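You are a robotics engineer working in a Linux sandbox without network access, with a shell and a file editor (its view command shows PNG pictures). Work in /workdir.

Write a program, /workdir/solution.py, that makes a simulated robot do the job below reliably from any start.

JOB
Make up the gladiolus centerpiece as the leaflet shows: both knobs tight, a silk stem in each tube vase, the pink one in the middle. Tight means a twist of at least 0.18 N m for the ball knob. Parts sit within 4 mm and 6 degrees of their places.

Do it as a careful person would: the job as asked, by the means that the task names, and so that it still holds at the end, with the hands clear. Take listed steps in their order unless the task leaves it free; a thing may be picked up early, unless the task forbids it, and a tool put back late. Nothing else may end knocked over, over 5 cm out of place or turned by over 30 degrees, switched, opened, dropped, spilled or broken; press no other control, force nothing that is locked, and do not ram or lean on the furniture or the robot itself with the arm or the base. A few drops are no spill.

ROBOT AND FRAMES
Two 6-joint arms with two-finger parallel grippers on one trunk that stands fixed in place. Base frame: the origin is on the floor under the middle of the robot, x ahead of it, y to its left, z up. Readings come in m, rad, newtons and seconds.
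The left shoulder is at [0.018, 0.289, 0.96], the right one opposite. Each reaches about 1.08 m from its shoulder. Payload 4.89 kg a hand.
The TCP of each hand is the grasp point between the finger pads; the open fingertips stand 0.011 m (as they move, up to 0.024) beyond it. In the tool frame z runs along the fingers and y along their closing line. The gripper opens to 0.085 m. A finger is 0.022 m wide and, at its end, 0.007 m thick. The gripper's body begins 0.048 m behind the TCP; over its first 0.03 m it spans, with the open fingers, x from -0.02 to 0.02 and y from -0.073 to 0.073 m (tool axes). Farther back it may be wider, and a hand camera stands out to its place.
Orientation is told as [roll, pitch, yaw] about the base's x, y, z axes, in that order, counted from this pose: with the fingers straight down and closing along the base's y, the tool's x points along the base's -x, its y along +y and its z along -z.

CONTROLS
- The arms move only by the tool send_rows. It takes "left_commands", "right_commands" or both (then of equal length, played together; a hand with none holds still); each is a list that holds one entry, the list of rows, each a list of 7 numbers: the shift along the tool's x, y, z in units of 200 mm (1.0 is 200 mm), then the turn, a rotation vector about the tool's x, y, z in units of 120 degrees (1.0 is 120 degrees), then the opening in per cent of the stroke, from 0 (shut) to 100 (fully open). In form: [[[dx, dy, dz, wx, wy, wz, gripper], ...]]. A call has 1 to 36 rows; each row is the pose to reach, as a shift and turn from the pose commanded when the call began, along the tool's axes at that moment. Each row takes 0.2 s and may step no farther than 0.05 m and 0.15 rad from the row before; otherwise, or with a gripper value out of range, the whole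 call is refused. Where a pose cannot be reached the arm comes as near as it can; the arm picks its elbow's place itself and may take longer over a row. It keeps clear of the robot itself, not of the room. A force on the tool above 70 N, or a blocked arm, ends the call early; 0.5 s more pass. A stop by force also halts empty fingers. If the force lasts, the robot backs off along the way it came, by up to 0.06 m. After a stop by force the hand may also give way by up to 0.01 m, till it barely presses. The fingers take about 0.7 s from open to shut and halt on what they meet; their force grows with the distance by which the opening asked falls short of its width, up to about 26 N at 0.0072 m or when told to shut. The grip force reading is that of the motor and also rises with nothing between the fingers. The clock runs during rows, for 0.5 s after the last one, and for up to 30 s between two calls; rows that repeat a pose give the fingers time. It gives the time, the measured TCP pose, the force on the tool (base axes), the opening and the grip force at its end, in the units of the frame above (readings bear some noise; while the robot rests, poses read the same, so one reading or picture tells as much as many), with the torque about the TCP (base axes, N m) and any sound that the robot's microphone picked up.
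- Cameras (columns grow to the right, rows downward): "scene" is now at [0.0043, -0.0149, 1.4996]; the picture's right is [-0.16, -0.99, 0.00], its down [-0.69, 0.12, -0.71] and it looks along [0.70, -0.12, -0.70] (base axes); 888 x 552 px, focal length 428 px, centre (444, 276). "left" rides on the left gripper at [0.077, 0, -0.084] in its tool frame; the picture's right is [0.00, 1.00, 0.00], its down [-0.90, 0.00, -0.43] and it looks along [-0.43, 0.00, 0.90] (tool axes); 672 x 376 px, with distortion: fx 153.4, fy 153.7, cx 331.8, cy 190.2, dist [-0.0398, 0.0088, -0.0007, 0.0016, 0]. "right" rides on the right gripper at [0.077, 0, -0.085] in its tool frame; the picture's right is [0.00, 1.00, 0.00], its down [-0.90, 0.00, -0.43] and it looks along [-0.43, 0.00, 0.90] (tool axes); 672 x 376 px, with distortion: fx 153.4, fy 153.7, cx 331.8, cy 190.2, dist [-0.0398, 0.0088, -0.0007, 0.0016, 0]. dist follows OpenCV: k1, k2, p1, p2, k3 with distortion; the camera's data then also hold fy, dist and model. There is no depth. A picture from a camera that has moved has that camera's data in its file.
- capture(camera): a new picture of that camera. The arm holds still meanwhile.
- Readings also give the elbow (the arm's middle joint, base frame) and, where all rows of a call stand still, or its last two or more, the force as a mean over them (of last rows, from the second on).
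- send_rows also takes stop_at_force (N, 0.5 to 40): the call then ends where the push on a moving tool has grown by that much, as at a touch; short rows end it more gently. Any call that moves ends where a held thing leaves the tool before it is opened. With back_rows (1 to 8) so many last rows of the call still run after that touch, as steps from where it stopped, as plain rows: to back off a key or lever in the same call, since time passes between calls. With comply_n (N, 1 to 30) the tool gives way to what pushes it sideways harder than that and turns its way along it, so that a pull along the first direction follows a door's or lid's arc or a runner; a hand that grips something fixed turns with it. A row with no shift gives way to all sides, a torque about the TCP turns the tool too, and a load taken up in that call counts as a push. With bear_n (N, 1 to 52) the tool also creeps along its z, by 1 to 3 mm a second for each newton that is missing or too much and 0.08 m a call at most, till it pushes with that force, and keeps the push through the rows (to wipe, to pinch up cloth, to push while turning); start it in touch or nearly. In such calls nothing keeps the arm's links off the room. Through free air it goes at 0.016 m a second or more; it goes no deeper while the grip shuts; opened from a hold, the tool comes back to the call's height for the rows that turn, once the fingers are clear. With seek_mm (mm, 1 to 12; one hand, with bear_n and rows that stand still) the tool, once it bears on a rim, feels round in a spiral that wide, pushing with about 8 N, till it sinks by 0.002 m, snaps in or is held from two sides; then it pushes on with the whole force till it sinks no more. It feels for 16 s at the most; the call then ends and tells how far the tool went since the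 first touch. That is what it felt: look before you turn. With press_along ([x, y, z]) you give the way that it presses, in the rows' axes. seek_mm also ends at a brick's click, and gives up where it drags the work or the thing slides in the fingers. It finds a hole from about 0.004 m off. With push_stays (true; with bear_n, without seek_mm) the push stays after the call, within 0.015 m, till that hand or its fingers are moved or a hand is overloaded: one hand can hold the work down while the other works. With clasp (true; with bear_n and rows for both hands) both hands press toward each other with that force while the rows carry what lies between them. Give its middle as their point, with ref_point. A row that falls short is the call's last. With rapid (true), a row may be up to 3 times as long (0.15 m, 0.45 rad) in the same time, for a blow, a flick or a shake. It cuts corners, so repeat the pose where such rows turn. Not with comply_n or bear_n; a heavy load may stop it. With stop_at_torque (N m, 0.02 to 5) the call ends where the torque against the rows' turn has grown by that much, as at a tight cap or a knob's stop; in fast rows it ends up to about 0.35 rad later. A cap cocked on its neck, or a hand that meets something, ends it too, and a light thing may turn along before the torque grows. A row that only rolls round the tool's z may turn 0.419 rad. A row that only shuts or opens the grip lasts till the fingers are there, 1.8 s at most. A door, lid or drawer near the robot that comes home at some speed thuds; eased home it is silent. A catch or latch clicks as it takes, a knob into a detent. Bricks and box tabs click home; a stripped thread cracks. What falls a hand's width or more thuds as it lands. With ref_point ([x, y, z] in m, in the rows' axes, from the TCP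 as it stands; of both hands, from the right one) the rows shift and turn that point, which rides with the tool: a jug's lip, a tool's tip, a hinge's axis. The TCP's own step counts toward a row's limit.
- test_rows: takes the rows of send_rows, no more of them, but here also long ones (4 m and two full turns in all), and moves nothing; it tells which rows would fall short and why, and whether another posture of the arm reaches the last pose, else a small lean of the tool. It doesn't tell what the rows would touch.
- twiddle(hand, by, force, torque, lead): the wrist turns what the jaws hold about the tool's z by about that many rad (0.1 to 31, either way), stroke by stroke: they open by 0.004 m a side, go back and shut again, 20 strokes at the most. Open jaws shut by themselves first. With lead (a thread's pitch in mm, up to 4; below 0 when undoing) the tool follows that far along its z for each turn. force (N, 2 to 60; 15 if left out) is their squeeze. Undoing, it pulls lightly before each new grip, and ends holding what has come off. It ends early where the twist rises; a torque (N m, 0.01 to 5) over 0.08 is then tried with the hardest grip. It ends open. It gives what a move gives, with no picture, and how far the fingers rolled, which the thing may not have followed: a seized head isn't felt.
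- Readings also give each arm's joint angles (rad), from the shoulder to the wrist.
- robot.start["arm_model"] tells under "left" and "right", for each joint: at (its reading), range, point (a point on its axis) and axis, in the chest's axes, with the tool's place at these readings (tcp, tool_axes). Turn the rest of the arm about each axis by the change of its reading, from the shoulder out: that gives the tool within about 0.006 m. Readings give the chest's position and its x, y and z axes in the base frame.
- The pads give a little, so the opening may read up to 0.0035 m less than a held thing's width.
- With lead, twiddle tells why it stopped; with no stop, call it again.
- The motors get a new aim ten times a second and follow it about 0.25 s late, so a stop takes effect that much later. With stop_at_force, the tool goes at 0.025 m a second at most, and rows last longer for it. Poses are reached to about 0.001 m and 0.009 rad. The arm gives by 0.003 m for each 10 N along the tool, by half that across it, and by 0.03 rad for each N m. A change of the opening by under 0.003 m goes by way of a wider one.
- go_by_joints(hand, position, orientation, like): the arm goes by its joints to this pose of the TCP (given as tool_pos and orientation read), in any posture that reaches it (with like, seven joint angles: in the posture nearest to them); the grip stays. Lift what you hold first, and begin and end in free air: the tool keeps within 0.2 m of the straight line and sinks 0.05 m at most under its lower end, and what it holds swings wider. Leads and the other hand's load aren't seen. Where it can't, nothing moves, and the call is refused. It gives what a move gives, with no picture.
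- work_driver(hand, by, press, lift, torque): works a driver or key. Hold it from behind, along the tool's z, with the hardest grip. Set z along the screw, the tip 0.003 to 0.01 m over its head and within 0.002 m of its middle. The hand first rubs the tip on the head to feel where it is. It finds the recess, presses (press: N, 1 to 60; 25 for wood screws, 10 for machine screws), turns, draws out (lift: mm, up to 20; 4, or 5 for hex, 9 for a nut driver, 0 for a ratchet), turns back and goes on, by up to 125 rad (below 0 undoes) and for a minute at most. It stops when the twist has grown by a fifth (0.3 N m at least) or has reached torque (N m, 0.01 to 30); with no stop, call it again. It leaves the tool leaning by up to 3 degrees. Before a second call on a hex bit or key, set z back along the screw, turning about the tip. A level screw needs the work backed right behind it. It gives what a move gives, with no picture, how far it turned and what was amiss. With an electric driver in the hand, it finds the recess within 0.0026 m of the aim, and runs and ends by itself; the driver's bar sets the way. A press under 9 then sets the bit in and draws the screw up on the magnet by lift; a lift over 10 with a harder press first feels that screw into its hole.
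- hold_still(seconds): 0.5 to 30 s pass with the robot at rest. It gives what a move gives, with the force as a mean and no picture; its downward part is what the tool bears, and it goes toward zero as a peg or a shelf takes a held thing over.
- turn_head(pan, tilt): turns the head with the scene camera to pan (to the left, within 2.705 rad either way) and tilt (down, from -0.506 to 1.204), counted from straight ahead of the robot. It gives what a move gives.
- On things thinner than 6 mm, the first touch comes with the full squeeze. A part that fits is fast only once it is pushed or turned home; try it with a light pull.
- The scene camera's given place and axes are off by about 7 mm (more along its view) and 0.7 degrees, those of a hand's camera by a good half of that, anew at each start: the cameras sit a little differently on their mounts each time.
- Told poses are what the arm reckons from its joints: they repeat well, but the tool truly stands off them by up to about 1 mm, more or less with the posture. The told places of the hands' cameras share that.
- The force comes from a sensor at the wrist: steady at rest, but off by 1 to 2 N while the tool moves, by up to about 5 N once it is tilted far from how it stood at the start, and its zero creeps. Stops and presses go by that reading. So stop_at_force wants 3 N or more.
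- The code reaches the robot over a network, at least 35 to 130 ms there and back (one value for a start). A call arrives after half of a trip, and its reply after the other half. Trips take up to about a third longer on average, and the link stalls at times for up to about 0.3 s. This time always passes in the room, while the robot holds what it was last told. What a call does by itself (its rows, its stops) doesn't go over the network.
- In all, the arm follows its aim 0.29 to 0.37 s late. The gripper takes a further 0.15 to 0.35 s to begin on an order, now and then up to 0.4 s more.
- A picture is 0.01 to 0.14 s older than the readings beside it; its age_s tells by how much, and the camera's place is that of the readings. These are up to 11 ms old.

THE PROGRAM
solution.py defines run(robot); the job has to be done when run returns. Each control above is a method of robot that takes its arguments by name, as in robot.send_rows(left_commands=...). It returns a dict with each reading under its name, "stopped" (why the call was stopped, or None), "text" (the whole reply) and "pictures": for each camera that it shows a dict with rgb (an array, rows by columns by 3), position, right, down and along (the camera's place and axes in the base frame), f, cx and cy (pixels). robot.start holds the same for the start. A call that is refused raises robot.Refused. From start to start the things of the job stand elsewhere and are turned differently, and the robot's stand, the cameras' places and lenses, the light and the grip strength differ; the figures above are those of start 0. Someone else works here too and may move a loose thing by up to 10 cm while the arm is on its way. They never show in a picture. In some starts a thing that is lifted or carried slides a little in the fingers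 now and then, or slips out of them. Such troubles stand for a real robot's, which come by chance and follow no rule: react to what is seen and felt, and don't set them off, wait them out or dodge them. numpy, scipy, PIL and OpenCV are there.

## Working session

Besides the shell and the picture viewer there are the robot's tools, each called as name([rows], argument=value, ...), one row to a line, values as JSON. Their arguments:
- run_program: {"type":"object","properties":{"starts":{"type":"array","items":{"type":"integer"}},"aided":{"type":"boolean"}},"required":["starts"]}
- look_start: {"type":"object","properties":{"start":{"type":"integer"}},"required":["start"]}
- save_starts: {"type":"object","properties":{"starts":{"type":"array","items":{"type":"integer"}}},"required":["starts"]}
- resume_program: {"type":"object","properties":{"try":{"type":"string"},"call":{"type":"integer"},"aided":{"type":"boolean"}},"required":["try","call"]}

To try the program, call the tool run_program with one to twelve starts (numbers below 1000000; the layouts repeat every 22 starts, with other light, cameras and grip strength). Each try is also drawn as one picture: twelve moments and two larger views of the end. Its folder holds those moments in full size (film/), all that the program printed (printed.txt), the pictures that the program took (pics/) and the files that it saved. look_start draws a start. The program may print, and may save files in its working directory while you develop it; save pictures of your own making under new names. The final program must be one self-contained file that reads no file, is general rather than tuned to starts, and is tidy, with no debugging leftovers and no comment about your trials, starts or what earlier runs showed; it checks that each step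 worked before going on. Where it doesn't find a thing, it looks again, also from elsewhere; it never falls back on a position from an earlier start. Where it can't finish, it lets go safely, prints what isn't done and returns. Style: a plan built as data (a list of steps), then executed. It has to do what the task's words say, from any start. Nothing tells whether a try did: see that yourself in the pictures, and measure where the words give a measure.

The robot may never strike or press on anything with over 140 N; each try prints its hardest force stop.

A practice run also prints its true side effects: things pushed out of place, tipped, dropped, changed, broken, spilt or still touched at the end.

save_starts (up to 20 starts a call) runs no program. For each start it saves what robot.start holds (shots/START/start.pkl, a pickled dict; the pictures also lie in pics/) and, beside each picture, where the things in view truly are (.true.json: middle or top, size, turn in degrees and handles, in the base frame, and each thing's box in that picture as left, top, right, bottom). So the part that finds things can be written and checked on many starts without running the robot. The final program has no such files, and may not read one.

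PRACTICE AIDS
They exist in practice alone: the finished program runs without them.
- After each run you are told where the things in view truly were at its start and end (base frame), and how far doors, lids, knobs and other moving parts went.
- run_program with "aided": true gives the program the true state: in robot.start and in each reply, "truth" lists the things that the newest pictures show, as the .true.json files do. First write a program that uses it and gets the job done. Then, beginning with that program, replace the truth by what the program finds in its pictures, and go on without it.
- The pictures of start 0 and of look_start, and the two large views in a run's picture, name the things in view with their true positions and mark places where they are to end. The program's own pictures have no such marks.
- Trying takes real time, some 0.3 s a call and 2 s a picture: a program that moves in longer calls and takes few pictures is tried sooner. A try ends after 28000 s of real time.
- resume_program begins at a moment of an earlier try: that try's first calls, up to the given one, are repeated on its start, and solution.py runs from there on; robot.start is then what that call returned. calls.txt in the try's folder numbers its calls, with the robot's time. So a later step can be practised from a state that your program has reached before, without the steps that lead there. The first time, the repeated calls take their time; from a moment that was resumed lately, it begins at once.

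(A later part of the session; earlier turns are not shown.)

```bash
cd /workdir && cat src/d_hand.py src/e_arm.py src/f_kinds.py
```

```text
# ---------------------------------------------------------------- the hand's shape (tool frame)

def fingertip(width):
    """How far the fingertips stand beyond the TCP at this opening."""
    return 0.024 - 0.94 * (0.0568 - np.sqrt(0.057 ** 2 - (width / 2 - 0.005) ** 2))


def corners(xs, ys, zs):
    return np.array(list(itertools.product(xs, ys, zs)))


def hand_hulls(width):
    """Convex pieces that cover what the hand's own camera sees of it."""
    half, tip = width / 2, fingertip(width)
    hulls = [corners((-0.02, 0.02), (-0.04, 0.04), (-0.054, -0.07))]
    for side in (-1, 1):
        joint = corners((-0.018, 0.018), side * (half + np.array([-0.001, 0.03])), (tip - 0.04, tip - 0.056))
        hulls.append(corners((-0.011, 0.011), side * (half + np.array([0, 0.012])), (tip, tip - 0.045)))
        hulls.append(np.vstack([joint, corners((-0.02, 0.02), (side * 0.006, side * 0.073), (-0.075,))]))
    return hulls


def hand_balls(width):
    """Rows of centre and radius of balls that cover the hand."""
    half, tip = width / 2, fingertip(width)
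    finger = [(x, half + 0.006, tip - back, 0.006) for x in (-0.005, 0.005) for back in (0.006, 0.018, 0.032)]
    linkage = [(0, half + 0.015, tip - 0.052, 0.016), (0, 0.05, -0.072, 0.022), (0, 0.019, -0.068, 0.023)]
    side = np.array(finger + linkage)
    middle = [(0, 0, z, 0.045) for z in (-0.115, -0.16, -0.21)]
    fittings = [(0.083, 0, -0.1, 0.026), (0.05, 0, -0.11, 0.02), (-0.038, 0, -0.104, 0.028)]
    return np.vstack([side, side * (1, -1, 1, 1), middle, fittings])


# ---------------------------------------------------------------- arms

UPPER_ARM, FOREARM, WRIST_OFFSET, WRIST_LINK, TOOL_LENGTH, LINK_RADIUS = 0.425, 0.392, 0.134, 0.1, 0.242, 0.06
STROKE = 0.085


def tool_axes(yaw=0.0, pitch=0.0, roll=0.0):
    """Fingers down and turned by yaw; then swung away from the camera's side by pitch and sideways by roll."""
    return Rotation.from_euler('ZYX', [yaw, -pitch, roll]).as_matrix() @ TOOL_DOWN


def blend(start, end, count):
    """Evenly spaced poses on the shortest way from start (left out) to end."""
    shares = np.arange(1, count + 1)[:, None] / count
    frames = np.tile(start, (count, 1, 1))
    frames[:, :3, 3] += shares * (end - start)[:3, 3]
    frames[:, :3, :3] = start[:3, :3] @ turn(shares * turn_vector(inverse(start) @ end))
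    return frames


def trace(waypoints, pace=0.04, swing=0.13):
    """The poses, one to a row, that lead from the first waypoint through the others."""
    legs = []
    for start, end in zip(waypoints, waypoints[1:]):
        size = max(norm((end - start)[:3, 3]) / pace, norm(turn_vector(inverse(start) @ end)) / swing)
        legs.append(blend(start, end, int(size) + 1))
    return np.concatenate(legs)


class Link:
    """The line to the robot, with its newest readings."""

    def __init__(self, robot):
        self.robot, self.readings = robot, dict(robot.start)

    def call(self, control, **arguments):
        try:
            reply = getattr(self.robot, control)(**arguments)
        except self.robot.Refused as refusal:
            raise Failed(f'{control} was refused: {refusal}') from refusal
        self.readings.update(reply)
        return reply

    def view(self, camera, mount):
        return View(self.call('capture', camera=camera)['pictures'][camera], mount)


class Arm:
    """One arm with its hand and its camera."""

    def __init__(self, link, side):
        self.link, self.side = link, side
        self.inward = 1 if side == 'right' else -1
        start = link.robot.start
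        self.root = np.add(start['arm_model'][side]['point'][0], start['chest position'])
        self.mount = np.zeros(6)
        self.camera = inverse(self.frame) @ View(start['pictures'][side], self.mount).told
        self.opening = STROKE
        self.aim = self.frame
        self.home = pose((0.45, -0.63 * self.inward, 1.15), tool_axes())
        self.load = self.hold = self.first_hold = None

    def read(self, name):
        return self.link.readings[f'{self.side}_{name}']

    @property
    def frame(self):
        return pose(self.read('tool_pos'), Rotation.from_euler('xyz', self.read('orientation')).as_matrix() @ TOOL_DOWN)

    @property
    def width(self):
        return self.read('grip_width')

    @property
    def force(self):
        return np.array(self.read('force'))

    @property
    def balls(self):
        """Balls that cover the hand and its load, in the tool frame."""
        if self.load is None:
            return hand_balls(self.opening)
        balls = self.load.kind.body.balls
        return np.vstack([hand_balls(self.width), np.column_stack([apply(self.load.local, balls[:, :3]), balls[:, 3]])])

    def holds(self, part, frame):
        """Notes that the hand holds the part, which is at this pose."""
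        part.put(frame, self)
        self.load = part
        self.hold = self.first_hold = part.local

    def lose(self):
        """Notes that the load is gone. Till it is found again, the spot where it was lost is kept clear of."""
        part, self.load = self.load, None
        part.put(part.frame)
        raise Failed(f'the {part.kind.name} has slipped out of the {self.side} hand')

    def posture(self, frames):
        """For tool poses: how far they are inside the arm's range (m), the last joint, and elbow and wrist points."""
        tool_x, tool_z = frames[..., :3, 0], frames[..., :3, 2]
        wrist = frames[..., :3, 3] - TOOL_LENGTH * tool_z - self.root
        aside = np.arcsin(WRIST_OFFSET / np.maximum(norm(wrist[..., :2]), WRIST_OFFSET))
        azimuth = np.arctan2(wrist[..., 1], wrist[..., 0]) - self.inward * aside
        forward = np.stack([np.cos(azimuth), np.sin(azimuth), 0 * azimuth], -1)
        leftward = np.cross(Z, forward)
        link = np.cross(tool_z, leftward)
        squareness, link = norm(link), unit(link)
        knuckle = wrist - WRIST_LINK * link
        ahead, above = (knuckle * forward).sum(-1), knuckle[..., 2]
        span = np.hypot(ahead, above)
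        lift = np.arccos(np.clip((span ** 2 + UPPER_ARM ** 2 - FOREARM ** 2) / (2 * span * UPPER_ARM), -1, 1))
        lift = (lift + np.arctan2(above, ahead))[..., None]
        elbow = UPPER_ARM * (np.cos(lift) * forward + np.sin(lift) * Z)
        roll = np.arctan2((np.cross(tool_x, link) * tool_z).sum(-1), -(tool_x * link).sum(-1))
        slack = np.minimum.reduce([UPPER_ARM + FOREARM - 0.008 - span, span - 0.25, 0.2 * (2.95 - abs(roll)),
                                   0.2 * (squareness - 0.35), 0.2 * ((link * forward).sum(-1) + 0.2)])
        forearm_end = knuckle - self.inward * WRIST_OFFSET * leftward
        return slack, roll, np.stack([(elbow + 2 * forearm_end) / 3, forearm_end, knuckle, wrist], -2) + self.root

    def send(self, frames, opening=None, **options):
        """Plays the poses as rows. Tells whether a force or torque stopped them."""
        self.opening = self.opening if opening is None else opening
        grip = float(np.clip(100 * self.opening / STROKE, 0, 100))
        for first in range(0, len(frames), 36):
            steps = inverse(self.aim) @ np.array(frames[first:first + 36])
            turns = Rotation.from_matrix(steps[:, :3, :3]).as_rotvec()
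            rows = np.column_stack([steps[:, :3, 3] / 0.2, turns / np.radians(120), np.full(len(steps), grip)])
            reply = self.link.call('send_rows', **{f'{self.side}_commands': [rows.tolist()]}, **options)
            stopped = bool(reply['stopped']) or 'out of reach' in reply['text']
            self.aim = self.frame if stopped else tidy(frames[first + len(steps) - 1])
            if self.load is not None and ('left the tool' in reply['text'] or self.width < 0.003):
                self.lose()
            if stopped:
                return True
        return False

    def move(self, *waypoints, pace=0.04, swing=0.13, rest=2, **options):
        legs = [list(trace(leg, pace, swing)) for leg in zip((self.aim,) + waypoints, waypoints)]
        return self.send([frame for leg in legs for frame in leg + leg[-1:] * rest], **options)

    def ease(self, goal, force=15, rest=2):
        """Goes to a nearby pose, but stops where something pushes back with this force. Tells whether it stopped."""
        return self.move(goal, pace=0.004, rest=rest, stop_at_force=force)

    def settle(self, goal, force=15):
        """Goes to a nearby pose as exactly as the arm can. Tells whether the way was free."""
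        for _ in range(4):
            if self.ease(goal, force):
                return False
            if displacement(goal, self.frame) < 0.0009:
                break
            self.aim = blend(self.aim, self.frame, 3)[1]
        return True

    def grip(self, opening):
        self.send([self.aim] * 2, opening)

    def look(self):
        """A picture with the hand masked out. Its place is reckoned from the tool's, so that the two agree."""
        view = self.link.view(self.side, self.mount)
        view.tool = pose(self.read('tool_pos'), view.told[:3, :3] @ self.camera[:3, :3].T)
        view.told = view.tool @ self.camera
        for hull in hand_hulls(self.width):
            view.hide(apply(view.tool, hull), 4)
        return view


# ---------------------------------------------------------------- solids

def block(length, width, low, high, x=0.0):
    return pose((x, 0, (low + high) / 2)), (length / 2, width / 2, (high - low) / 2), 0.0


def rod(radius, low, high, x=0.0):
    return pose((x, 0, (low + high) / 2)), (radius, radius, (high - low) / 2), radius


class Solids:
    """Boxes whose upright edges may be rounded, each given as (pose, half sizes, radius)."""

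    def __init__(self, pieces):
        self.pieces = list(pieces)
        self.inward = np.array([inverse(frame) for frame, _, _ in self.pieces]).reshape(-1, 4, 4)
        self.half = np.array([half for _, half, _ in self.pieces]).reshape(-1, 3)
        self.radius = np.array([radius for _, _, radius in self.pieces])

    def local(self, points):
        turned = np.asarray(points) @ self.inward[:, :3, :3].reshape(-1, 3).T
        return turned.reshape(np.shape(points)[:-1] + self.half.shape) + self.inward[:, :3, 3]

    def distance(self, points):
        """How far each point is from the nearest solid; about zero or less inside one."""
        x, y, z = np.moveaxis(abs(self.local(points)) - self.half, -1, 0)
        beside = np.hypot(np.maximum(x + self.radius, 0), np.maximum(y + self.radius, 0)) - self.radius
        return np.hypot(np.maximum(beside, 0), np.maximum(z, 0)).min(-1, initial=1.0)

    def hides(self, eye, points, own=False):
        """Which points lie in or behind a solid; a part's own solid does not hide the points on it."""
        start, ends = self.local(eye), self.local(points)
        sight = np.where(ends == start, 1e-9, ends - start)
        near, far = np.sort([(side * self.half - start) / sight for side in (-1, 1)], 0)
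        crossed = np.maximum(near.max(-1), 0) < np.minimum(far.min(-1), 1)
        on_it = (abs(ends) < self.half + 0.0015).all(-1)
        return (crossed & ~(on_it & own)).any(-1)

    @cached_property
    def balls(self):
        """Rows of centre and radius that fill the solids."""
        rows = []
        for frame, half, _ in self.pieces:
            radius = min(half)
            spans = [np.linspace(radius - h, h - radius, 1 + int(np.ceil((h - radius) / max(radius, 0.009)))) for h in half]
            rows += [(*centre, radius) for centre in apply(frame, corners(*spans))]
        return np.array(rows)


# ---------------------------------------------------------------- what marks a part in a picture

CELL = 0.003


@dataclass(frozen=True)
class Cue:
    """A way in which a spot differs from its surroundings: in a mix of log red, green and blue, or by a change of colour."""
    mix: tuple
    surroundings: float
    level: float


DARK = Cue((-0.33, -0.33, -0.33), 0.07, 0.35)
PALE = Cue((-1, 0, 1), 0.25, 0.12)
WHITE = Cue((-1, 0, 1), 0.7, 0.3)
GOLDEN = Cue((0.5, 0.5, -1), 0.09, 0.35)
GREEN = Cue((-1, 1, 0), 0.11, 0.13)
STALK = Cue((-1, 1.3, -0.3), 0.03, 0.15)
PETAL = Cue((0, -1, 1), 0.25, 0.15)
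EDGE = Cue((), CELL, 0.1)


def board_marks(length, width, top, holes, pale=1.0):
    hollows = [ring(x, top, 0.006, 4)[:, :3] for x in holes]
    face = corners(np.linspace(-0.45, 0.45, 14) * length, (-0.018, 0.018), (top,))
    between = corners(holes[-1] * np.array([-1.33, -0.5, 0.5, 1.33]), (-0.006, 0.006), (top,))
    beside = corners(np.linspace(-0.4, 0.4, 5) * length, np.array([-1, 1]) * (width / 2 + 0.01), (top,))
    return [(DARK, 1.0, np.vstack(hollows)), (DARK, -0.5, face), (DARK, -0.5, between),
            (PALE, 0.5 * pale, face), (PALE, -0.3 * pale, beside)]


def rail_edge_marks():
    """Marks that also hold for a rail that is propped up, so that light shows through its holes."""
    rims, hollows = (np.vstack([ring(x, RAIL_THICKNESS, radius, 8)[:, :3] for x in HOLES]) for radius in (0.0125, 0.006))
    sides = corners(np.linspace(-0.12, 0.12, 7), (-RAIL_WIDTH / 2, RAIL_WIDTH / 2), (RAIL_THICKNESS,))
    between = corners((-0.098, -0.035, 0.035, 0.098), (-0.009, 0, 0.009), (RAIL_THICKNESS,))
    return [(EDGE, 1.0, rims), (EDGE, 0.5, sides), (EDGE, -1.2, between), (DARK, 0.3, hollows), (DARK, -0.3, between)]


def axis_points(*heights):
    return corners((0,), (0,), heights)


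def ball_marks(height):
    return [(GOLDEN, 1.0, ring(0, height, 0.007, 6)[:, :3]), (GOLDEN, -1.0, ring(0, height, 0.024, 12)[:, :3])]


POST_MARKS = [(GOLDEN, 0.6, corners(POSTS, (0,), (0.05, 0.085)))]
BASE_MARKS = board_marks(BOARD_LENGTH, BASE_WIDTH, BASE_TOP, HOLES) + POST_MARKS
RAIL_MARKS = board_marks(BOARD_LENGTH, RAIL_WIDTH, RAIL_THICKNESS, HOLES)
STAND_MARKS = board_marks(BOARD_LENGTH, RAIL_WIDTH, RAIL_TOP, HOLES) + POST_MARKS
HOLDER_MARKS = board_marks(HOLDER_LENGTH, HOLDER_WIDTH, HOLDER_TOP, HOLDER_HOLES, pale=0)
KNOB_MARKS = ball_marks(KNOB_CENTRE)
TUBE_MARKS = [(GREEN, 1.0, np.vstack([ring(0, z, 0.005, 3)[:, :3] for z in (0.005, 0.04, 0.07, 0.1, 0.14)])),
              (GREEN, -0.2, axis_points(-0.03, 0.18))]
LYING_TUBE_MARKS = [(GREEN, 1.0, corners((0,), (-0.006, 0.006), np.linspace(0.005, 0.14, 7))),
                    (GREEN, -0.3, axis_points(-0.02, 0.165))]
STEM_MARKS = [(STALK, 1.0, axis_points(*np.linspace(0.005, 0.15, 12))), (STALK, -0.3, axis_points(-0.012, -0.02)),
              (PETAL, 0.5, corners((0,), (-0.012, 0.012), np.linspace(0.175, 0.27, 5)))]
LEAFLET_MARKS = [(WHITE, 1.0, sheet_points(np.linspace(-0.47, 0.47, 9), np.array([[0.03], [0.3]]))),
                 (WHITE, -0.5, sheet_points(np.linspace(-0.47, 0.47, 9), 0) - 0.015 * X),
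                 (WHITE, -0.5, sheet_points(np.array([-0.54, 0.54]), 0.03))]


# ---------------------------------------------------------------- kinds of things

@dataclass(eq=False)
class Rest:
    """A way to rest on the bench, told from a level frame at `height` above it.

    The part may have any of the `poses` in that frame and shows `marks` there. `freedom` is how far it may be off from a
    first guess; `play` is what more it may be off by, which takes several pictures to tell.
    """
    height: float
    poses: np.ndarray
    marks: list
    yaws: np.ndarray
    freedom: dict
    play: dict

    def at(self, x, y, yaw=0.0):
        return flat(x, y, yaw, TABLE + self.height)

    def under(self, frame):
        """The level frame that goes with this pose of the part."""
        level = frame @ inverse(self.poses[0])
        return flat(*level[:2, 3], bearing(level[:3, 1]) - np.pi / 2, level[2, 3])


def standing(marks, yaws=(0,), height=0.0, play=()):
    freedom = {0: 0.02, 1: 0.02} | ({2: 0.0003, 5: 0.2} if len(yaws) > 1 else {})
    return Rest(height, pose()[None], marks, np.radians(yaws), freedom, dict(play))


def sloping(middle, tilt):
    """The pose that puts the point `middle` up a part's axis at the origin, with the axis rising by tilt along x."""
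    return pose(axes=turn(Y * (np.pi / 2 - tilt))) @ pose(-middle * Z)


def posed(frame, marks, yaws, height, play):
    rest = standing([(cue, weight, apply(frame, points)) for cue, weight, points in marks], yaws, height, play)
    return replace(rest, poses=frame[None])


def lying(marks, yaws, middle, height, tilt=0.0, play=()):
    return posed(sloping(middle, tilt), marks, yaws, height, play)


def propped_rail(height, roll=0.0, pitch=0.0):
    yaws = FULL_TURN if roll or pitch else HALF_TURN
    return posed(pose(axes=turn((roll, pitch, 0))), rail_edge_marks(), yaws, height, PROPPED | {3: 0.3})


def tumbled(ground):
    """A knob that has fallen over rests on its ball, with its foot on the ground or in the air."""
    poses = [spun(yaw) @ sloping(KNOB_CENTRE, tilt) for tilt in (0.2, -0.5, -1.1) for yaw in np.radians(range(0, 360, 30))]
    rest = standing(ball_marks(0), FULL_TURN[::2], ground + KNOB_RADIUS)
    return replace(rest, poses=np.array(poses), freedom=rest.freedom | {4: 0.2, 5: 0.5})


@dataclass(eq=False)
class Kind:
    """Its rests are the usual ones, the likeliest first; its perches are where it may come to lie on other things."""
    name: str
    outline: object
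    body: Solids
    rests: list
    perches: list = ()
    enough: float = 0.35
    sure: float = 0.55


HALF_TURN, FULL_TURN, PROPPED = range(0, 180, 3), range(0, 360, 3), {2: 0.012, 4: 0.12}
BASE_BODY = [block(BOARD_LENGTH, BASE_WIDTH, 0, BASE_TOP)] + [rod(COLLAR_RADIUS, BASE_TOP, STUD_TOP, x) for x in POSTS]
SHEET = pose(sheet_points(0, 0.5)[0] + 0.01 * X, turn(Y * np.arctan2(SHEET_LEAN, SHEET_TOP)))

BASE = Kind('base', base_outline, Solids(BASE_BODY), [standing(BASE_MARKS, HALF_TURN)])
STAND = Kind('stand', stand_outline, Solids(BASE_BODY + [block(BOARD_LENGTH, RAIL_WIDTH, COLLAR_TOP, RAIL_TOP)]),
             [standing(STAND_MARKS, HALF_TURN)], enough=0.27)
HOLDER = Kind('tube holder', holder_outline, Solids([block(HOLDER_LENGTH, HOLDER_WIDTH, 0, HOLDER_TOP)]),
              [standing(HOLDER_MARKS, HALF_TURN)], enough=0.45)
RAIL = Kind('rail', rail_outline, Solids([block(BOARD_LENGTH, RAIL_WIDTH, 0, RAIL_THICKNESS)]),
            [standing(RAIL_MARKS, HALF_TURN)],
            [propped_rail(0.012), propped_rail(BASE_TOP), propped_rail(0.045), propped_rail(COLLAR_TOP + 0.01),
             propped_rail(0.013, 0.6), propped_rail(0.02, 1.05), propped_rail(0.023, 1.57), propped_rail(0.047, 1.2),
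             propped_rail(COLLAR_TOP + 0.016, 0.6), propped_rail(0.03, pitch=0.22), propped_rail(0.06, pitch=0.45)],
            enough=0.27)
KNOB = Kind('knob', knob_outline, Solids([rod(KNOB_RADIUS, 0, KNOB_CENTRE + KNOB_RADIUS)]),
            [standing(KNOB_MARKS), tumbled(0)], [standing(KNOB_MARKS, height=BASE_TOP), tumbled(BASE_TOP)],
            enough=0.3, sure=0.5)
TUBE = Kind('tube vase', tube_outline, Solids([rod(TUBE_RADIUS, 0, TUBE_LENGTH)]),
            [standing(TUBE_MARKS), lying(LYING_TUBE_MARKS, FULL_TURN[::2], TUBE_LENGTH / 2, TUBE_RADIUS)],
            [lying(LYING_TUBE_MARKS, FULL_TURN[::2], TUBE_LENGTH / 2, height, tilt, PROPPED)
             for height, tilt in ((0.038, 0), (0.028, 0.22), (0.045, 0.5), (0.06, 0.9), (0.072, 1.25))], enough=0.3)
STEM = Kind('stem', stem_outline, Solids([rod(STEM_RADIUS, 0, STEM_LENGTH), rod(BLOOM_RADIUS, STALK_LENGTH, 0.295)]),
            [lying(STEM_MARKS, FULL_TURN, STALK_LENGTH, STEM_REST),
             lying(STEM_MARKS, FULL_TURN, STALK_LENGTH, 0.033, -0.1, {2: 0.004, 4: 0.04})],
            [lying(STEM_MARKS, FULL_TURN, STALK_LENGTH, height, tilt, PROPPED)
             for height in np.arange(0.03, 0.16, 0.025) for tilt in np.arange(-0.6, 0.9, 0.2)
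             if min(height - 0.158 * np.sin(tilt), height + 0.2 * np.sin(tilt)) > -0.01])
LEAFLET = Kind('leaflet', leaflet_outline,
               Solids([(SHEET, (0.012, SHEET_WIDTH / 2, 0.15), 0.0), block(0.17, SHEET_WIDTH, 0, 0.03, 0.1)]),
               [standing(LEAFLET_MARKS, range(-15, 16, 3))], enough=0.27)
```

```bash
cd /workdir && cat src/g_find.py src/h_bench.py
```

```text
# ---------------------------------------------------------------- searching pictures

def level_grid(low, high):
    xs, ys = (np.arange(a, b, CELL) for a, b in zip(low, high))
    return np.stack(np.broadcast_arrays(xs[:, None], ys, TABLE), -1)


def steepness(colours):
    return np.hypot(*np.gradient(colours, axis=(0, 1))).max(-1)


class Search:
    """Maps of a stretch of the bench, drawn from some pictures, in which parts are looked for by their marks."""
    UNSEEN = 0.3

    def __init__(self, views, low, high):
        self.views, self.low, self.high = views, np.array(low[:2]), np.array(high[:2])
        self.grid = level_grid(self.low - 0.25, self.high + 0.25)
        self.maps, self.found = {}, {}

    def contrast(self, view, cue, height):
        """The cue's strength in a level plane as one picture shows it, and how sharply it does so."""
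        points = self.grid + height * Z
        pixels = view.project(points)
        shown = view.shows(pixels)
        colours = 100 * np.log(view.sample(pixels) + 8)
        if cue is EDGE:
            values = steepness(colours)
        else:
            values = colours @ cue.mix
            values = np.where(shown, values - np.median(values[shown]) if shown.any() else 0, 0)
            window = int(cue.surroundings / CELL) | 1
            values -= cv2.medianBlur(np.clip(values + 128.5, 0, 255).astype(np.uint8), window) - 128.0
        sharpness = view.focal[0] / (norm(points - view.eye) + 0.15)
        return np.clip(values / (100 * cue.level), 0, 1), shown * sharpness

    def strength(self, cue, height):
        key = cue, round(height / 0.004)
        if key not in self.maps:
            values, weights = np.moveaxis([self.contrast(view, cue, height) for view in self.views], 1, 0)
            self.maps[key] = (((values * weights).sum(0) + self.UNSEEN) / (weights.sum(0) + 1)).astype(np.float32)
        return self.maps[key]

    def scores(self, rest, frame, shape=(1, 1)):
        """How well a part's marks show about this level frame, and at so many cells from there along x and y."""
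        total = np.zeros(shape, np.float32)
        last = np.subtract(self.grid.shape[:2], shape)
        for cue, weight, points in rest.marks:
            points = apply(frame, points) - self.grid[0, 0]
            cells = np.clip(np.round(points[:, :2] / CELL).astype(int), 0, last)
            for (i, j), height in zip(cells, points[:, 2]):
                total += np.float32(weight / len(points)) * self.strength(cue, height)[i:i + shape[0], j:j + shape[1]]
        return total / sum(max(weight, 0) for _, weight, _ in rest.marks)

    def candidates(self, rest, count=30):
        """The likeliest level frames of a part that rests in this way, the best first."""
        if rest not in self.found:
            shape = tuple(((self.high - self.low) / CELL).astype(int) + 1)
            frames = [rest.at(*self.low, yaw) for yaw in rest.yaws]
            scores = np.array([self.scores(rest, frame, shape) for frame in frames])
            best = scores.max(0)
            peaks = np.argwhere(best == ndimage.maximum_filter(best, 9))
            peaks = peaks[np.argsort(-best[tuple(peaks.T)])[:count]]
            self.found[rest] = [shifted(frames[scores[:, i, j].argmax()], (i * CELL, j * CELL, 0)) for i, j in peaks]
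        return self.found[rest]


# ---------------------------------------------------------------- what is known of the bench

WORK_AREA = (0.58, -0.75), (1.16, 0.56)
BETWEEN_ARMS = (0.58, -0.55), (1.16, 0.55)
BACK_OF_BENCH = (0.92, -0.9), (1.25, 0.8)


@dataclass(eq=False)
class Thing:
    """Its pose is kept relative to its carrier, which is a hand, the stand, or none when it rests on the bench."""
    kind: Kind
    local: np.ndarray
    rest: Rest
    carrier: object = None
    pink: bool = False

    @property
    def frame(self):
        return self.local if self.carrier is None else self.carrier.frame @ self.local

    @property
    def middle(self):
        return apply(self.frame, self.kind.body.balls[:, :3].mean(0))

    @property
    def pieces(self):
        return [(self.frame @ frame, half, radius) for frame, half, radius in self.kind.body.pieces]

    def has_left(self, frame):
        """Tells whether the thing is more than a finger's thickness away from that pose."""
        box = np.vstack([apply(piece, corners(*np.outer(half, (-1, 1)))) for piece, half, _ in self.kind.body.pieces])
        return norm(apply(self.frame, box) - apply(frame, box)).max() > 0.007

    def put(self, frame, carrier=None):
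        self.local = tidy(frame if carrier is None else inverse(carrier.frame) @ frame)
        self.carrier = carrier

    def cover(self, view, margin):
        for frame, half, _ in self.pieces:
            view.hide(apply(frame, corners(*np.outer(half, (-1, 1)))), margin)


def probes(*radii):
    """Level offsets to try: none, and then rings of these radii."""
    rings = [radius * heading(np.arange(6 * k) * np.pi / (3 * k)) for k, radius in enumerate(radii, 1)]
    return np.vstack([np.zeros(3), *rings])


def sway(offset, pivot):
    """The move that offsets a load's foot: a plain shift, or a lean about a pivot at the rail's height."""
    if pivot is None:
        return pose(offset)
    return pose(pivot) @ pose(axes=turn(np.cross(offset, Z) / (RAIL_MIDDLE - BASE_TOP))) @ pose(-pivot)


def colour(views, points):
    """The log of the mean colour at these points, and how many of them show."""
    colours = np.vstack([view.sample(pixels)[view.shows(pixels)] for view in views for pixels in [view.project(points)]])
    return np.log(colours.sum(0) / max(len(colours), 1) + 4), len(colours)


def is_pink(stem, views):
    red, green, _ = colour(views, apply(stem, corners((-0.01, 0.01), (-0.01, 0.01), np.linspace(0.175, 0.27, 12))))[0]
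    return red - green > 0.25


def openness(tube, views):
    """Evidence that the top end of a tube at this pose is the open one: seen from outside, that is paler than the wall."""
    evidence = 0.0
    for view in views:
        sight = apply(inverse(tube), view.eye) - TUBE_LENGTH * Z
        across = 0.022 * heading(bearing(sight) + np.pi / 2)
        wall = axis_points(*np.linspace(0.07, 0.1, 8))
        spots = ring(0, TUBE_LENGTH, 0.005, 8)[:, :3], wall, np.vstack([wall[::2] + across, wall[::2] - across])
        (end, wall, beside), shown = zip(*(colour([view], apply(tube, points)) for points in spots))
        tint = wall - beside
        if min(shown) > 6 and 0.3 < unit(sight)[2] < 0.93 and tint @ GREEN.mix > 0.1:
            area = unit(sight)[2] * (view.focal[0] / norm(sight)) ** 2
            evidence += area * np.clip(0.75 - ((end - beside) @ GREEN.mix) / (tint @ GREEN.mix), -0.3, 0.3)
    return evidence


def righted(kind, frame, views):
    """A fallen tube's outline is the same either way round, so its ends are told apart by their look."""
    if kind is not TUBE or frame[2, 2] > 0.99:
        return frame
    reversed_ = frame @ pose(TUBE_LENGTH * Z, turn(X * np.pi))
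    return reversed_ if openness(reversed_, views) > openness(frame, views) else frame


def stalk_contrast(stem, view, solids):
    """How much darker than its sides the darkest line through a vase is, or None if too little of the vase shows."""
    shares = np.linspace(0.1, 1, 24)[:, None]
    axis = apply(stem, shares * 0.15 * Z)
    shown = view.shows(view.project(axis)) & ~solids.hides(view.eye, axis)
    if shown.sum() < 12:
        return None
    across, leans = heading(bearing(view.eye - axis[0]) + np.pi / 2), np.linspace(-0.009, 0.009, 13)
    lines = np.array([axis + (low + (high - low) * shares) * across for low in leans for high in leans])[:, shown]
    left, middle, right = (np.log(view.sample(view.project(lines + s * across))[..., 2] + 8) for s in (-0.0062, 0, 0.0062))
    return np.clip(np.minimum(left, right) - middle, -0.1, 0.7).mean(1).max()


class Bench:
    def __init__(self):
        self.things = []
        self.bare = None

    def loose(self, *kinds):
        return [thing for thing in self.things if thing.kind in kinds and thing.carrier is None]

    def count(self, kind):
        return sum(thing.kind is kind for thing in self.things)

    def solids(self, *left_out):
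        """The solids of all things but these and what is in a hand."""
        return Solids(p for t in self.things if t not in left_out and not isinstance(t.carrier, Arm) for p in t.pieces)

    def solids_around(self, thing):
        """The solids that stay where they are when this thing moves."""
        return self.solids(thing, *(other for other in self.things if other.carrier is thing))

    def fit(self, thing, views, frame=None, freedom=None, pivot=None):
        """A fit that starts from the thing's known pose or the given one; it is yet to be adjusted."""
        frame = thing.frame if frame is None else frame
        pivot = thing.rest.under(frame) if pivot is None else pivot
        return Fit(thing.kind, frame, views, freedom or thing.rest.freedom, self.solids(thing), pivot)

    def is_possible(self, thing, frame):
        """Tells whether the thing would be clear of the others at this pose, and not in mid-air."""
        balls = thing.kind.body.balls
        centres, radii = apply(frame, balls[:, :3]), balls[:, 3]
        gaps = self.solids_around(thing).distance(centres)
        is_low = centres[:, 2].max() < TABLE + 0.1 if thing.kind is STEM else (centres[:, 2] - radii).min() < TABLE + 0.008
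        return (is_low or (gaps - radii).min() < 0.008) and np.mean(gaps < 0.5 * radii) < 0.25

    def seated(self, rest, frame):
        """A tube that stands within the holder stands on its floor."""
        raised = shifted(frame, HOLDER_FLOOR * Z)
        in_holder = any(Solids(holder.pieces).distance(raised[:3, 3]) < 0.001 for holder in self.loose(HOLDER))
        return raised if rest is TUBE.rests[0] and in_holder else frame

    def best_place(self, thing, search, rests, to_beat):
        """Where the search shows the thing best, other things' places left aside: (likeness, pose, rest)."""
        best = 0.0, None, None
        for rest in rests:
            freedom = rest.freedom | (rest.play if len(search.views) > 2 else {})
            spots = (spot for spot in search.candidates(rest) if search.scores(rest, spot) + 0.1 > to_beat)
            guesses = ([frame for frame in spot @ rest.poses if self.is_possible(thing, frame)] for spot in spots)
            for frames in itertools.islice(filter(None, guesses), 4):
                fit = clearest(adjust([self.fit(thing, search.views, self.seated(rest, frame), freedom, rest.under(frame))])
                               for frame in frames)
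                likeness = fit.agreement * search.scores(rest, rest.under(fit.frame)).item()
                if likeness > to_beat and self.is_possible(thing, fit.frame):
                    best, to_beat = (likeness, righted(thing.kind, fit.frame, search.views), rest), 1.1 * likeness
            if best[0] > 2 * thing.kind.enough:
                break
        return best

    def locate(self, thing, search, enough=None):
        """Updates the thing's pose if the search shows it anywhere. Tells whether it does.

        Where the likeness that is `enough` is given, only the thing's usual rests count.
        """
        kind = thing.kind
        best = self.best_place(thing, search, kind.rests, enough or kind.enough)
        if best[0] < 0.5 and enough is None:
            perches = [rest for rest in kind.perches if len(search.views) > 2 or rest is thing.rest]
            perched = self.best_place(thing, search, perches, max(kind.enough, 1.25 * best[0]))
            best = max(best, perched, key=lambda found: found[0])
        _, frame, rest = best
        if frame is None:
            return False
        is_reversed = kind in (BASE, STAND) and frame[:3, 0] @ thing.frame[:3, 0] < 0
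        thing.put(frame @ spun(np.pi * is_reversed))
        thing.rest = rest
        return True

    def discover(self, kind, count, search, enough=None):
        """Adds things of this kind till so many are known or no more show."""
        while self.count(kind) < count:
            thing = Thing(kind, pose(), kind.rests[0])
            if not self.locate(thing, search, enough):
                return
            thing.pink = kind is STEM and is_pink(thing.frame, search.views)
            self.things.append(thing)

    def confirm(self, thing, views, just_seen=False):
        """Refines the thing's pose, unless the newest of the pictures shows that it is no longer there.

        The pose of a thing that was just seen well is not changed for a picture that shows little of it.
        """
        newest = refit(self.fit(thing, views[-1:]))
        share = newest.looked_for / len(thing.kind.outline(np.ones(3)))
        if (just_seen or len(views) > 1) and share < 0.3:
            return share < 0.1 or newest.agreement > 0.3
        if newest.agreement < thing.kind.sure:
            return False
        thing.put(righted(thing.kind, adjust([self.fit(thing, views, newest.frame)], (3, 2, 1.5)).frame, views))
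        return True

    def shows_seated(self, part, views):
        """Tells whether the pictures show the part at its seat on the stand, or None if they show too little of the seat.

        Several pictures also tell if it stands too high there, or if a tube is caught in the rail; it then gets that pose.
        """
        if part.kind is STEM:
            opaque = self.solids(*(thing for thing in self.things if thing.kind in (STEM, TUBE)))
            contrasts = [c for view in views if (c := stalk_contrast(part.frame, view, opaque)) is not None]
            return bool(np.median(contrasts) > 0.19) if contrasts else None
        frames, play = [part.frame], {0: 0.002, 1: 0.002, 2: 0.002}
        hole = pose(apply(part.carrier.frame, (*part.local[:2, 3], RAIL_MIDDLE)))
        if len(views) > 1:
            frames += [shifted(part.frame, rise * Z) for rise in (0.006, SOCKET_DEPTH)]
        if len(views) > 1 and part.kind is TUBE:
            caught = frames[-1], shifted(part.frame, (RAIL_MIDDLE - TUBE_SEAT) * Z)
            frames += [sway(offset, hole[:3, 3]) @ frame for frame in caught for offset in probes(0.007)[1:]]
            play |= {3: 0.03, 4: 0.03}
        fit = clearest(refit(self.fit(part, views, frame, play, hole)) for frame in frames)
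        if fit.looked_for < 10:
            return None
        if len(views) > 1 and (fit.frame - part.frame)[2, 3] > 0.003:
            part.put(fit.frame, part.carrier)
        return bool(fit.agreement > {1: 0.33, 2: 0.37}.get(len(views), 0.46))

    def map_bare_top(self, view):
        """Notes how far each spot is from the bench's edge and from whatever else lies there besides the parts."""
        pixels = view.project(level_grid(*WORK_AREA))
        smooth = steepness(cv2.GaussianBlur(np.log(view.sample(pixels) + 8), (0, 0), 1)) < 0.05
        in_picture = view.shows(pixels)
        for thing in self.loose(BASE, STAND, RAIL, HOLDER, KNOB, TUBE):
            thing.cover(view, 4)
        patches, _ = ndimage.label(in_picture & (smooth | ~view.shows(pixels)))
        view.free[:] = 1
        top = ndimage.binary_closing(patches == np.bincount(patches[patches > 0]).argmax(), np.ones((5, 5)))
        self.bare = CELL * ndimage.distance_transform_edt(top)

    def room(self, thing, frames):
        """How far the thing would be from all others, and from the edge, at each of these poses on the bench."""
        balls = thing.kind.body.balls
        centres = carried(frames, balls[:, :3])
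        cells = np.moveaxis((centres[..., :2] - WORK_AREA[0]) / CELL, -1, 0)
        bare = ndimage.map_coordinates(self.bare, cells, order=1) + 0.005
        return (np.minimum(self.solids_around(thing).distance(centres), bare) - balls[:, 3]).min(-1)
```

```bash
cd /workdir && cat src/i_plan.py
```

```text
# ---------------------------------------------------------------- ways to hold the parts

@dataclass
class Handling:
    """How a kind of part is held. Grips are tool poses in its frame, each with a cost; each may be spun about its z."""
    grips: np.ndarray
    costs: np.ndarray
    spins: np.ndarray
    opening: float
    width: float

    def grasps(self, frame):
        return frame @ self.spins @ self.grips[:, None]

    def only(self, *numbers):
        return replace(self, grips=self.grips[list(numbers)], costs=self.costs[list(numbers)])


def reaching(point, axes, depth, width):
    """The tool pose in which the fingertips reach so far past the point."""
    return pose(point + (depth - fingertip(width)) * axes[:, 2], axes)


def round_handling(height, grips, opening, width):
    """Grips as (pitch, depth) on the point at this height on the part's axis."""
    poses = [reaching(height * Z, tool_axes(0, pitch), depth, width) for pitch, depth in grips]
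    spins = [spun(angle) for angle in np.radians(range(0, 360, 15))]
    return Handling(np.array(poses), 0.05 * np.arange(len(poses)), np.array(spins), opening, width)


def board_handling(bottom, offsets):
    """Grips across a board that bring the lowest corner of the fingertips nearly down to this height."""
    grips, costs = [], []
    for x, pitch, roll in itertools.product(offsets, np.arange(-0.3, 0.91, 0.15), (0, 0.05, -0.05, 0.1, -0.1)):
        tips = (x + 0.008 * np.sin(pitch), 0, bottom + 0.002 + 0.011 * abs(np.sin(pitch)) + 0.033 * abs(roll))
        grips.append(reaching(tips, tool_axes(0, pitch, roll), 0, RAIL_WIDTH))
        costs.append(20 * abs(x) + 20 * abs(roll) + abs(pitch))
    return Handling(np.array(grips), np.array(costs), np.array([spun(0), spun(np.pi)]), 0.06, RAIL_WIDTH)


def fallen_handling(kind, frame):
    """Grips from above on a knob or a tube that lies at this pose; the fingertips nearly touch what it lies on."""
    usual = HANDLING[kind]
    heights = (KNOB_CENTRE,) if kind is KNOB else TUBE_LENGTH - np.array([0.015, 0.04, 0.07, 0.125])
    skews = (0, 0.45, -0.45) if kind is KNOB and frame[2, 2] > -0.2 else (0,)
    grips, costs = [], []
    for height, skew, yaw, pitch in itertools.product(heights, skews, (0, np.pi), np.arange(-0.75, 0.91, 0.15)):
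        depth = (usual.width / 2 - 0.0014 - 0.011 * abs(np.sin(pitch))) / np.cos(pitch)
        axes = tool_axes(bearing(frame[:3, 2]) + yaw + skew, pitch)
        grips.append(inverse(frame) @ reaching(apply(frame, height * Z), axes, depth, usual.width))
        costs.append(abs(skew) + (0.011 - depth) / 0.005)
    return replace(usual, grips=np.array(grips), costs=np.array(costs), spins=pose()[None])


LIFT = 0.04
GRIP_PLAY = {0: 0.003, 1: 0.0007, 2: 0.003, 3: 0.008, 4: 0.03, 5: 0.008}
HANDLING = {
    RAIL: board_handling(0, (0, 0.035, -0.035, 0.07, -0.07)),
    STAND: board_handling(COLLAR_TOP - 0.004, (0, 0.035, -0.035)),
    KNOB: round_handling(KNOB_CENTRE, [(0, 0.017), (0, 0.013), (0.3, 0.015), (0.6, 0.013), (0.9, 0.013)], 0.042, 0.025),
    TUBE: round_handling(TUBE_LENGTH - 0.012, [(pitch, 0.018) for pitch in (0, 0.2, 0.4, 0.6, 0.8, 1.0)], 0.044, 0.0243),
    STEM: round_handling(0.135, [(pitch, 0.016) for pitch in (1.27, 1.42, 1.57)], 0.03, 0.0074),
}
SEATING = HANDLING | {KNOB: HANDLING[KNOB].only(0), TUBE: HANDLING[TUBE].only(0, 1, 2, 3, 4)}
TURNING = HANDLING[KNOB].only(1)
# How a part is put down on the bench: ready to be taken to its seat, or as a stage in standing it up.
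READY = {RAIL: RAIL.rests[0], KNOB: KNOB.rests[0], TUBE: TUBE.rests[0], STEM: STEM.rests[1]}
FALLEN = {KNOB: KNOB.rests[1], TUBE: TUBE.rests[1]}
# How far the fingertips draw a part that cannot be grasped as it lies; a round one rolls half that far.
DRAGS = {RAIL: 0.05, KNOB: 0.025, TUBE: 0.028}
LAST_RESORT = 60


# ---------------------------------------------------------------- choosing grasps and paths

def dread(margin, scale):
    """A cost that rises as a margin runs out."""
    return np.where(margin > 0, np.exp(-np.maximum(margin, 0) / scale), np.inf)


def brink(frames):
    """How much a part held at these poses would risk falling off the front of the bench."""
    return np.clip((BENCH_FRONT + 0.14 - frames[..., 0, 3]) / 0.1, 0, 3)


def backed(frame, distance):
    """The tool pose drawn back along the fingers."""
    return frame @ pose(-distance * Z)


def within_reach(arm, frame):
    """The pose, drawn toward the shoulder as far as it has to be."""
    inward = unit((arm.root - frame[:3, 3]) * (1, 1, 0))
    frames = np.array([shifted(frame, distance * inward) for distance in np.arange(0, 0.3, 0.005)])
    return frames[np.argmax(arm.posture(frames)[0] > 0.004)]


def margins(arm, frames, balls, solids):
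    """For tool poses: the arm's slack, the gap to the solids, and the height of the lowest point over the bench."""
    slack, _, links = arm.posture(frames)
    centres = np.concatenate([carried(frames, balls[:, :3]), links], -2)
    radii = np.r_[balls[:, 3], np.full(links.shape[-2], LINK_RADIUS)]
    gap = np.zeros(slack.shape)
    gap[slack > 0] = (solids.distance(centres[slack > 0]) - radii).min(-1)
    return slack, gap, (centres[..., 2] - radii).min(-1) - TABLE


def obliqueness(grasps):
    """The cost of slanting fingers, and of a slanting closing line."""
    return 1.5 * (1 + grasps[..., 2, 2]) + 12 * abs(grasps[..., 2, 1])


def awkwardness(arm, grasps, rise, opening, solids):
    """The cost of working at each grasp, with the way in along the fingers and the way straight up."""
    frames = np.array([backed(grasps, distance) for distance in (0, 0.03, 0.06)]
                      + [pose(share * rise * Z) @ grasps for share in (0.5, 1)])
    slack, gap, height = (values.min(0) for values in margins(arm, frames, hand_balls(opening), solids))
    _, roll, links = arm.posture(grasps)
    wrist_height = links[..., 2].min(-1) - LINK_RADIUS - TABLE
    return (2 * dread(slack, 0.012) + 4 * dread(gap, 0.008) + dread(height + 0.001, 0.0001)
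            + 2 * dread(wrist_height, 0.04) + 0.06 * roll ** 2)


def askew(grasps, frame):
    """The cost of looking at the stand end-on from these tool poses, when frame's x runs along it."""
    return 0.6 * (1 - abs(grasps[..., :3, 1] @ frame[:3, 0]))


@dataclass
class Place:
    """Where a part is to go: its pose there, how it rests if that is on the bench, how far above it starts, and what takes it."""
    frame: np.ndarray
    rest: Rest = None
    rise: float = 0.05
    into: Thing = None


@dataclass
class Carry:
    """A way to take a thing to a place: the arm, and the grip with the spin in which it is picked up or dragged."""
    cost: float
    thing: Thing
    arm: Arm = None
    grip: np.ndarray = None
    spin: np.ndarray = None
    place: Place = None
    is_drag: bool = False

    @property
    def grasp(self):
        return self.thing.frame @ self.spin @ self.grip

    @property
    def opening(self):
        return 0.0 if self.is_drag else HANDLING[self.thing.kind].opening


def cheapest(ways):
    return min(ways, key=lambda way: way.cost)


def is_fallen(kind, frame):
    return kind in FALLEN and frame[2, 2] < 0.95


def spot_at(rest, x, y):
    return Place(rest.at(x, y) @ rest.poses[0], rest)


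class Planner:
    def __init__(self, arms, bench):
        self.arms, self.bench = arms, bench

    def direct(self, thing, frame, place):
        """The best way for one arm to take the thing from this pose to the place."""
        kind, here, there = thing.kind, self.bench.solids(thing), self.bench.solids(thing, place.into)
        if place.rest is None:
            handling = SEATING[kind]
        else:
            handling = fallen_handling(kind, frame) if is_fallen(kind, frame) else HANDLING[kind]
        picks, ways = handling.grasps(frame), [Carry(np.inf, thing)]
        for arm in self.arms:
            costs = handling.costs[:, None] + obliqueness(picks) + awkwardness(arm, picks, LIFT, handling.opening, here)
            usable = np.isfinite(costs.min(1))
            if usable.any():
                puts = place.frame @ HANDLING[kind].spins @ handling.grips[usable, None]
                costs[usable] += awkwardness(arm, puts, place.rise, handling.opening, there).min(1, keepdims=True)
                grip, spin = np.unravel_index(costs.argmin(), costs.shape)
                ways.append(Carry(costs.min(), thing, arm, handling.grips[grip], handling.spins[spin], place))
        return cheapest(ways)

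    def regrip(self, part, handling):
        """The best way to take hold of a part that is on the stand."""
        grasps, solids = handling.grasps(part.frame), self.bench.solids(part)
        costs = handling.costs[:, None] + obliqueness(grasps) + askew(grasps, part.carrier.frame)
        costs = costs + [awkwardness(arm, grasps, 0.02, handling.opening, solids) for arm in self.arms]
        arm, grip, spin = np.unravel_index(costs.argmin(), costs.shape)
        return Carry(costs.min(), part, self.arms[arm], handling.grips[grip], handling.spins[spin])

    def free_spots(self, thing, rest, count=16):
        """Roomy places on the bench between the arms, none of them close to another."""
        xs, ys = np.arange(0.6, 0.95, 0.015), np.arange(-0.5, 0.3, 0.015)
        frames = np.array([rest.at(x, y, yaw) for x in xs for y in ys for yaw in rest.yaws[::5]]) @ rest.poses[0]
        room = self.bench.room(thing, frames)
        farthest = np.max([norm((frames[:, :3, 3] - arm.root)[:, :2]) for arm in self.arms], 0)
        costs = 4 * dread(room, 0.02) + np.exp((farthest - 0.92) / 0.1) + 0.5 * brink(frames) * (thing.kind in FALLEN)
        spots = []
        for number in np.argsort(costs):
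            frame = frames[number]
            if len(spots) < count and room[number] > 0.012 and all(displacement(frame, s.frame) > 0.04 for s in spots):
                spots.append(Place(frame, rest))
        return spots

    def onward(self, thing, spot, place):
        """The cost of getting the thing from a spot on the bench to the place, standing it up on the way if it lies."""
        if spot.rest is READY[thing.kind]:
            return self.direct(thing, spot.frame, place).cost
        upright = spot_at(READY[thing.kind], *spot.rest.under(spot.frame)[:2, 3])
        return self.direct(thing, spot.frame, upright).cost + 2 + self.onward(thing, upright, place)

    def carry(self, thing, place):
        """The way to the place, or else to a spot from where the thing can be taken there, or at least a stage further."""
        best, kind = self.direct(thing, thing.frame, place), thing.kind
        for rest, bearable in [(READY[kind], 6)] + [(FALLEN.get(kind), 14)] * int(is_fallen(kind, thing.frame)):
            for spot in self.free_spots(thing, rest) if best.cost > bearable else ():
                first = self.direct(thing, thing.frame, spot)
                first.cost += 2 + 4 * dread(self.bench.room(thing, spot.frame), 0.01)
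                first.cost += (brink(spot.frame) + 2 * norm((spot.frame - thing.frame)[:3, 3])) * (kind in FALLEN)
                if first.cost < best.cost:
                    first.cost += min(self.onward(thing, spot, place), bearable + 14)
                    best = cheapest([best, first])
        return best

    def drag(self, thing):
        """The way to draw a fallen thing toward the open, rather sideways, with the shut fingertips pressed on its top."""
        kind, solids, balls = thing.kind, self.bench.solids(thing), thing.kind.body.balls
        tops = apply(thing.frame, balls[:, :3]) + balls[:, 3:] * Z
        unsuited = 30 * norm(tops - thing.middle) - 150 * (tops[:, 2] - tops[:, 2].max()) * (kind is RAIL)
        ways = [Carry(np.inf, thing)]
        for angle in np.radians(range(0, 360, 30)):
            toward = bearing(thing.frame[:3, 0 if kind is RAIL else 2]) + angle
            stroke = DRAGS[kind] * heading(toward)
            room = self.bench.room(thing, np.array([shifted(thing.frame, share * stroke) for share in (0, 0.5, 1, 2, 4)]))
            if room[1:3].min() < min(room[0] - 0.003, 0.01):
                continue
            presses = np.array([[reaching(top - 0.006 * heading(toward), tool_axes(yaw, pitch), 0, 0) for top in tops]
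                                for yaw in (toward, toward + np.pi) for pitch in np.arange(-0.6, 0.91, 0.3)])
            for arm in self.arms:
                costs = sum(awkwardness(arm, pose(shift) @ presses, 0, 0, solids) for shift in (0 * Z, stroke))
                costs += obliqueness(presses) + unsuited + 2 * abs(np.cos(angle)) + 10 * np.exp(-room[2:] / 0.03).mean()
                grip = inverse(thing.frame) @ presses.reshape(-1, 4, 4)[costs.argmin()]
                ways.append(Carry(LAST_RESORT + costs.min(), thing, arm, grip, pose(), Place(shifted(thing.frame, stroke)), True))
        return cheapest(ways)

    def aim_at(self, arm, place):
        """The cost of bringing the arm's load to the place, and the spin there that suits the arm best."""
        handling, solids = HANDLING[arm.load.kind], self.bench.solids(place.into)
        grasps = place.frame @ handling.spins @ inverse(arm.load.local)
        costs = awkwardness(arm, grasps, place.rise, handling.opening, solids)
        costs += askew(grasps, place.frame) if place.rest is None else obliqueness(grasps)
        return costs.min(), handling.spins[costs.argmin()]

    def upright_cost(self, arm, stands, solids):
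        """The cost of turning knobs on both posts of the stand at each of these poses."""
        tops = carried(stands, corners(POSTS, (0,), (RAIL_TOP + KNOB_CENTRE + 0.01,)))
        frames = np.tile(pose(axes=TOOL_DOWN), tops.shape[:-1] + (1, 1))
        frames[..., :3, 3] = tops + 0.04 * Z
        return (2 * dread(arm.posture(frames)[0], 0.012) + 4 * dread(solids.distance(tops - 0.015 * Z) - 0.037, 0.008)).max(-1)

    def is_handy(self, stand):
        return min(self.upright_cost(arm, stand.frame, self.bench.solids_around(stand)) for arm in self.arms) < 1.2

    def slide(self, stand):
        """The way to slide the stand to where an upright hand reaches both posts."""
        solids, handling = self.bench.solids_around(stand), HANDLING[STAND]
        moves = corners(np.arange(-0.2, 0.03, 0.01), np.arange(-0.1, 0.11, 0.02), np.linspace(-0.8, 0.8, 11))
        goals = np.array([shifted(stand.frame, (x, y, 0)) @ spun(yaw) for x, y, yaw in moves])
        costs = np.min([self.upright_cost(arm, goals, solids) for arm in self.arms], 0)
        costs += 0.4 * norm(moves / (0.05, 0.05, 0.5)) ** 1.5 + 3 * dread(self.bench.room(stand, goals) - 0.002, 0.012)
        least_room = min(0.008, 0.7 * self.bench.room(stand, stand.frame))
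        for goal in goals[np.argsort(costs)][:np.isfinite(costs).sum()]:
            if self.bench.room(stand, blend(stand.frame, goal, 10)).min() < least_room:
                continue
            grasps = np.array([handling.grasps(frame) for frame in (stand.frame, goal)])
            rated = handling.costs[:, None] + [awkwardness(arm, grasps, LIFT, handling.opening, solids).sum(0) for arm in self.arms]
            arm, grip, spin = np.unravel_index(rated.argmin(), rated.shape)
            if np.isfinite(rated.min()):
                return Carry(rated.min(), stand, self.arms[arm], handling.grips[grip], handling.spins[spin], Place(goal))
        return Carry(np.inf, stand)

    def lookout(self, arm, view, hover, thing):
        """A pose near hover from which the hand's camera looks down on much of the thing, past the fingers and their load."""
        shifts = [distance * heading(angle) + up * Z for distance in (0, 0.05, 0.1, 0.15, 0.2)
                  for angle in np.arange(8) * np.pi / 4 for up in (-0.12, -0.06, 0, 0.04)]
        slant = np.arctan2(norm(hover[:2, 2]), -hover[2, 2])
        tilts = [hover @ pose(axes=turn(Y * angle)) for angle in np.arange(0, slant + 0.01, 0.4)]
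        frames = np.array([shifted(tilted, shift) for tilted in tilts for shift in shifts])
        slack, gap, height = margins(arm, frames, arm.balls, self.bench.solids())
        costs = dread(slack, 0.005) + dread(gap, 0.012) + dread(height, 0.02) + 1.5 * norm((frames - hover)[:, :3, 3])
        costs += 0.5 * np.maximum(brink(frames) - brink(hover), 0)
        points, others = apply(thing.frame, thing.kind.outline(Z)[::4, :3]), self.bench.solids(thing)
        for number in np.flatnonzero(costs < 1):
            as_now = view.tool @ inverse(frames[number])
            eye = apply(inverse(as_now), view.eye)
            shown = view.shows(view.project(apply(as_now, points))) & ~others.hides(eye, points)
            costs[number] -= 1.5 * np.mean(shown * np.minimum(1, 0.22 * (eye - points)[:, 2] / norm(eye - points) ** 2))
        return frames[costs.argmin()]

    def side_view(self, part):
        """An arm, and a pose for it beside the stand, from which its camera looks across at a part on the stand."""
        spots = corners((0.04,), np.outer((0.13, 0.16, 0.19, 0.23), (-1, 1)).ravel(), (0.19, 0.23, 0.28))
        under = part.carrier.frame @ pose(part.local[0, 3] * X)
        frames = np.array([under @ spun(yaw) @ pose(spot, TOOL_DOWN) for yaw in (0, np.pi) for spot in spots])
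        costs = 8 * norm((frames - under)[:, :3, 3])
        costs = costs + [awkwardness(arm, frames, 0, 0.03, self.bench.solids()) + norm((frames - arm.frame)[:, :3, 3])
                         for arm in self.arms]
        arm, number = np.unravel_index(costs.argmin(), costs.shape)
        return self.arms[arm], frames[number]

    def is_clear(self, arm, frame):
        return min(margins(arm, frame[None], arm.balls, self.bench.solids())) > 0

    def route(self, arm, goal):
        """Waypoints to the goal: out and up from where the hand is, across, and in."""
        solids, balls, is_laden = self.bench.solids(), arm.balls, arm.load is not None

        def cost(*waypoints):
            frames = trace(waypoints, 0.02, 0.1)
            slack, gap, height = margins(arm, frames, balls, solids)
            perils = 0.5 * dread(gap, 0.012) + 0.3 * dread(height, 0.015) + 0.05 * dread(slack, 0.005)
            return (0.02 + 0.03 * (height < TUBE_LENGTH + 0.03) + 0.03 * brink(frames) * is_laden + perils).sum()

        def ways_out(frame):
            inward = unit((arm.root - frame[:3, 3]) * (1, 1, 0))
            backs = (0, 0.07, 0.14, 0.24) + (-0.07,) * is_laden
            shifts = [up * Z + back * inward for up in (0, 0.05, 0.1, 0.15, 0.22) for back in backs]
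            ends = [shifted(frame, shift) for shift in shifts] + [backed(frame, 0.1), backed(frame, 0.2)]
            return [(cost(frame, end), end) for end in ends]

        def across(first, last):
            if abs(arm.posture(first)[1] - arm.posture(last)[1]) < 2.5:
                return [[]]
            halfway = blend(first, last, 2)[0]
            return [[], [halfway @ spun(np.pi)], [pose(halfway[:3, 3], spun(np.pi)[:3, :3] @ halfway[:3, :3])]]

        options = [(a + b + norm((last - first)[:3, 3]), a + b, first, last)
                   for (a, first), (b, last) in itertools.product(ways_out(arm.aim), ways_out(goal))]
        best, waypoints = np.inf, None
        for at_least, ends, first, last in sorted(options, key=lambda option: option[0]):
            if at_least >= best:
                break
            for between in across(first, last):
                if (total := ends + cost(first, *between, last)) < best:
                    best, waypoints = total, [first, *between, last, goal]
        if waypoints is None:
            raise Failed(f'the {arm.side} hand has no clear way')
        return waypoints
```

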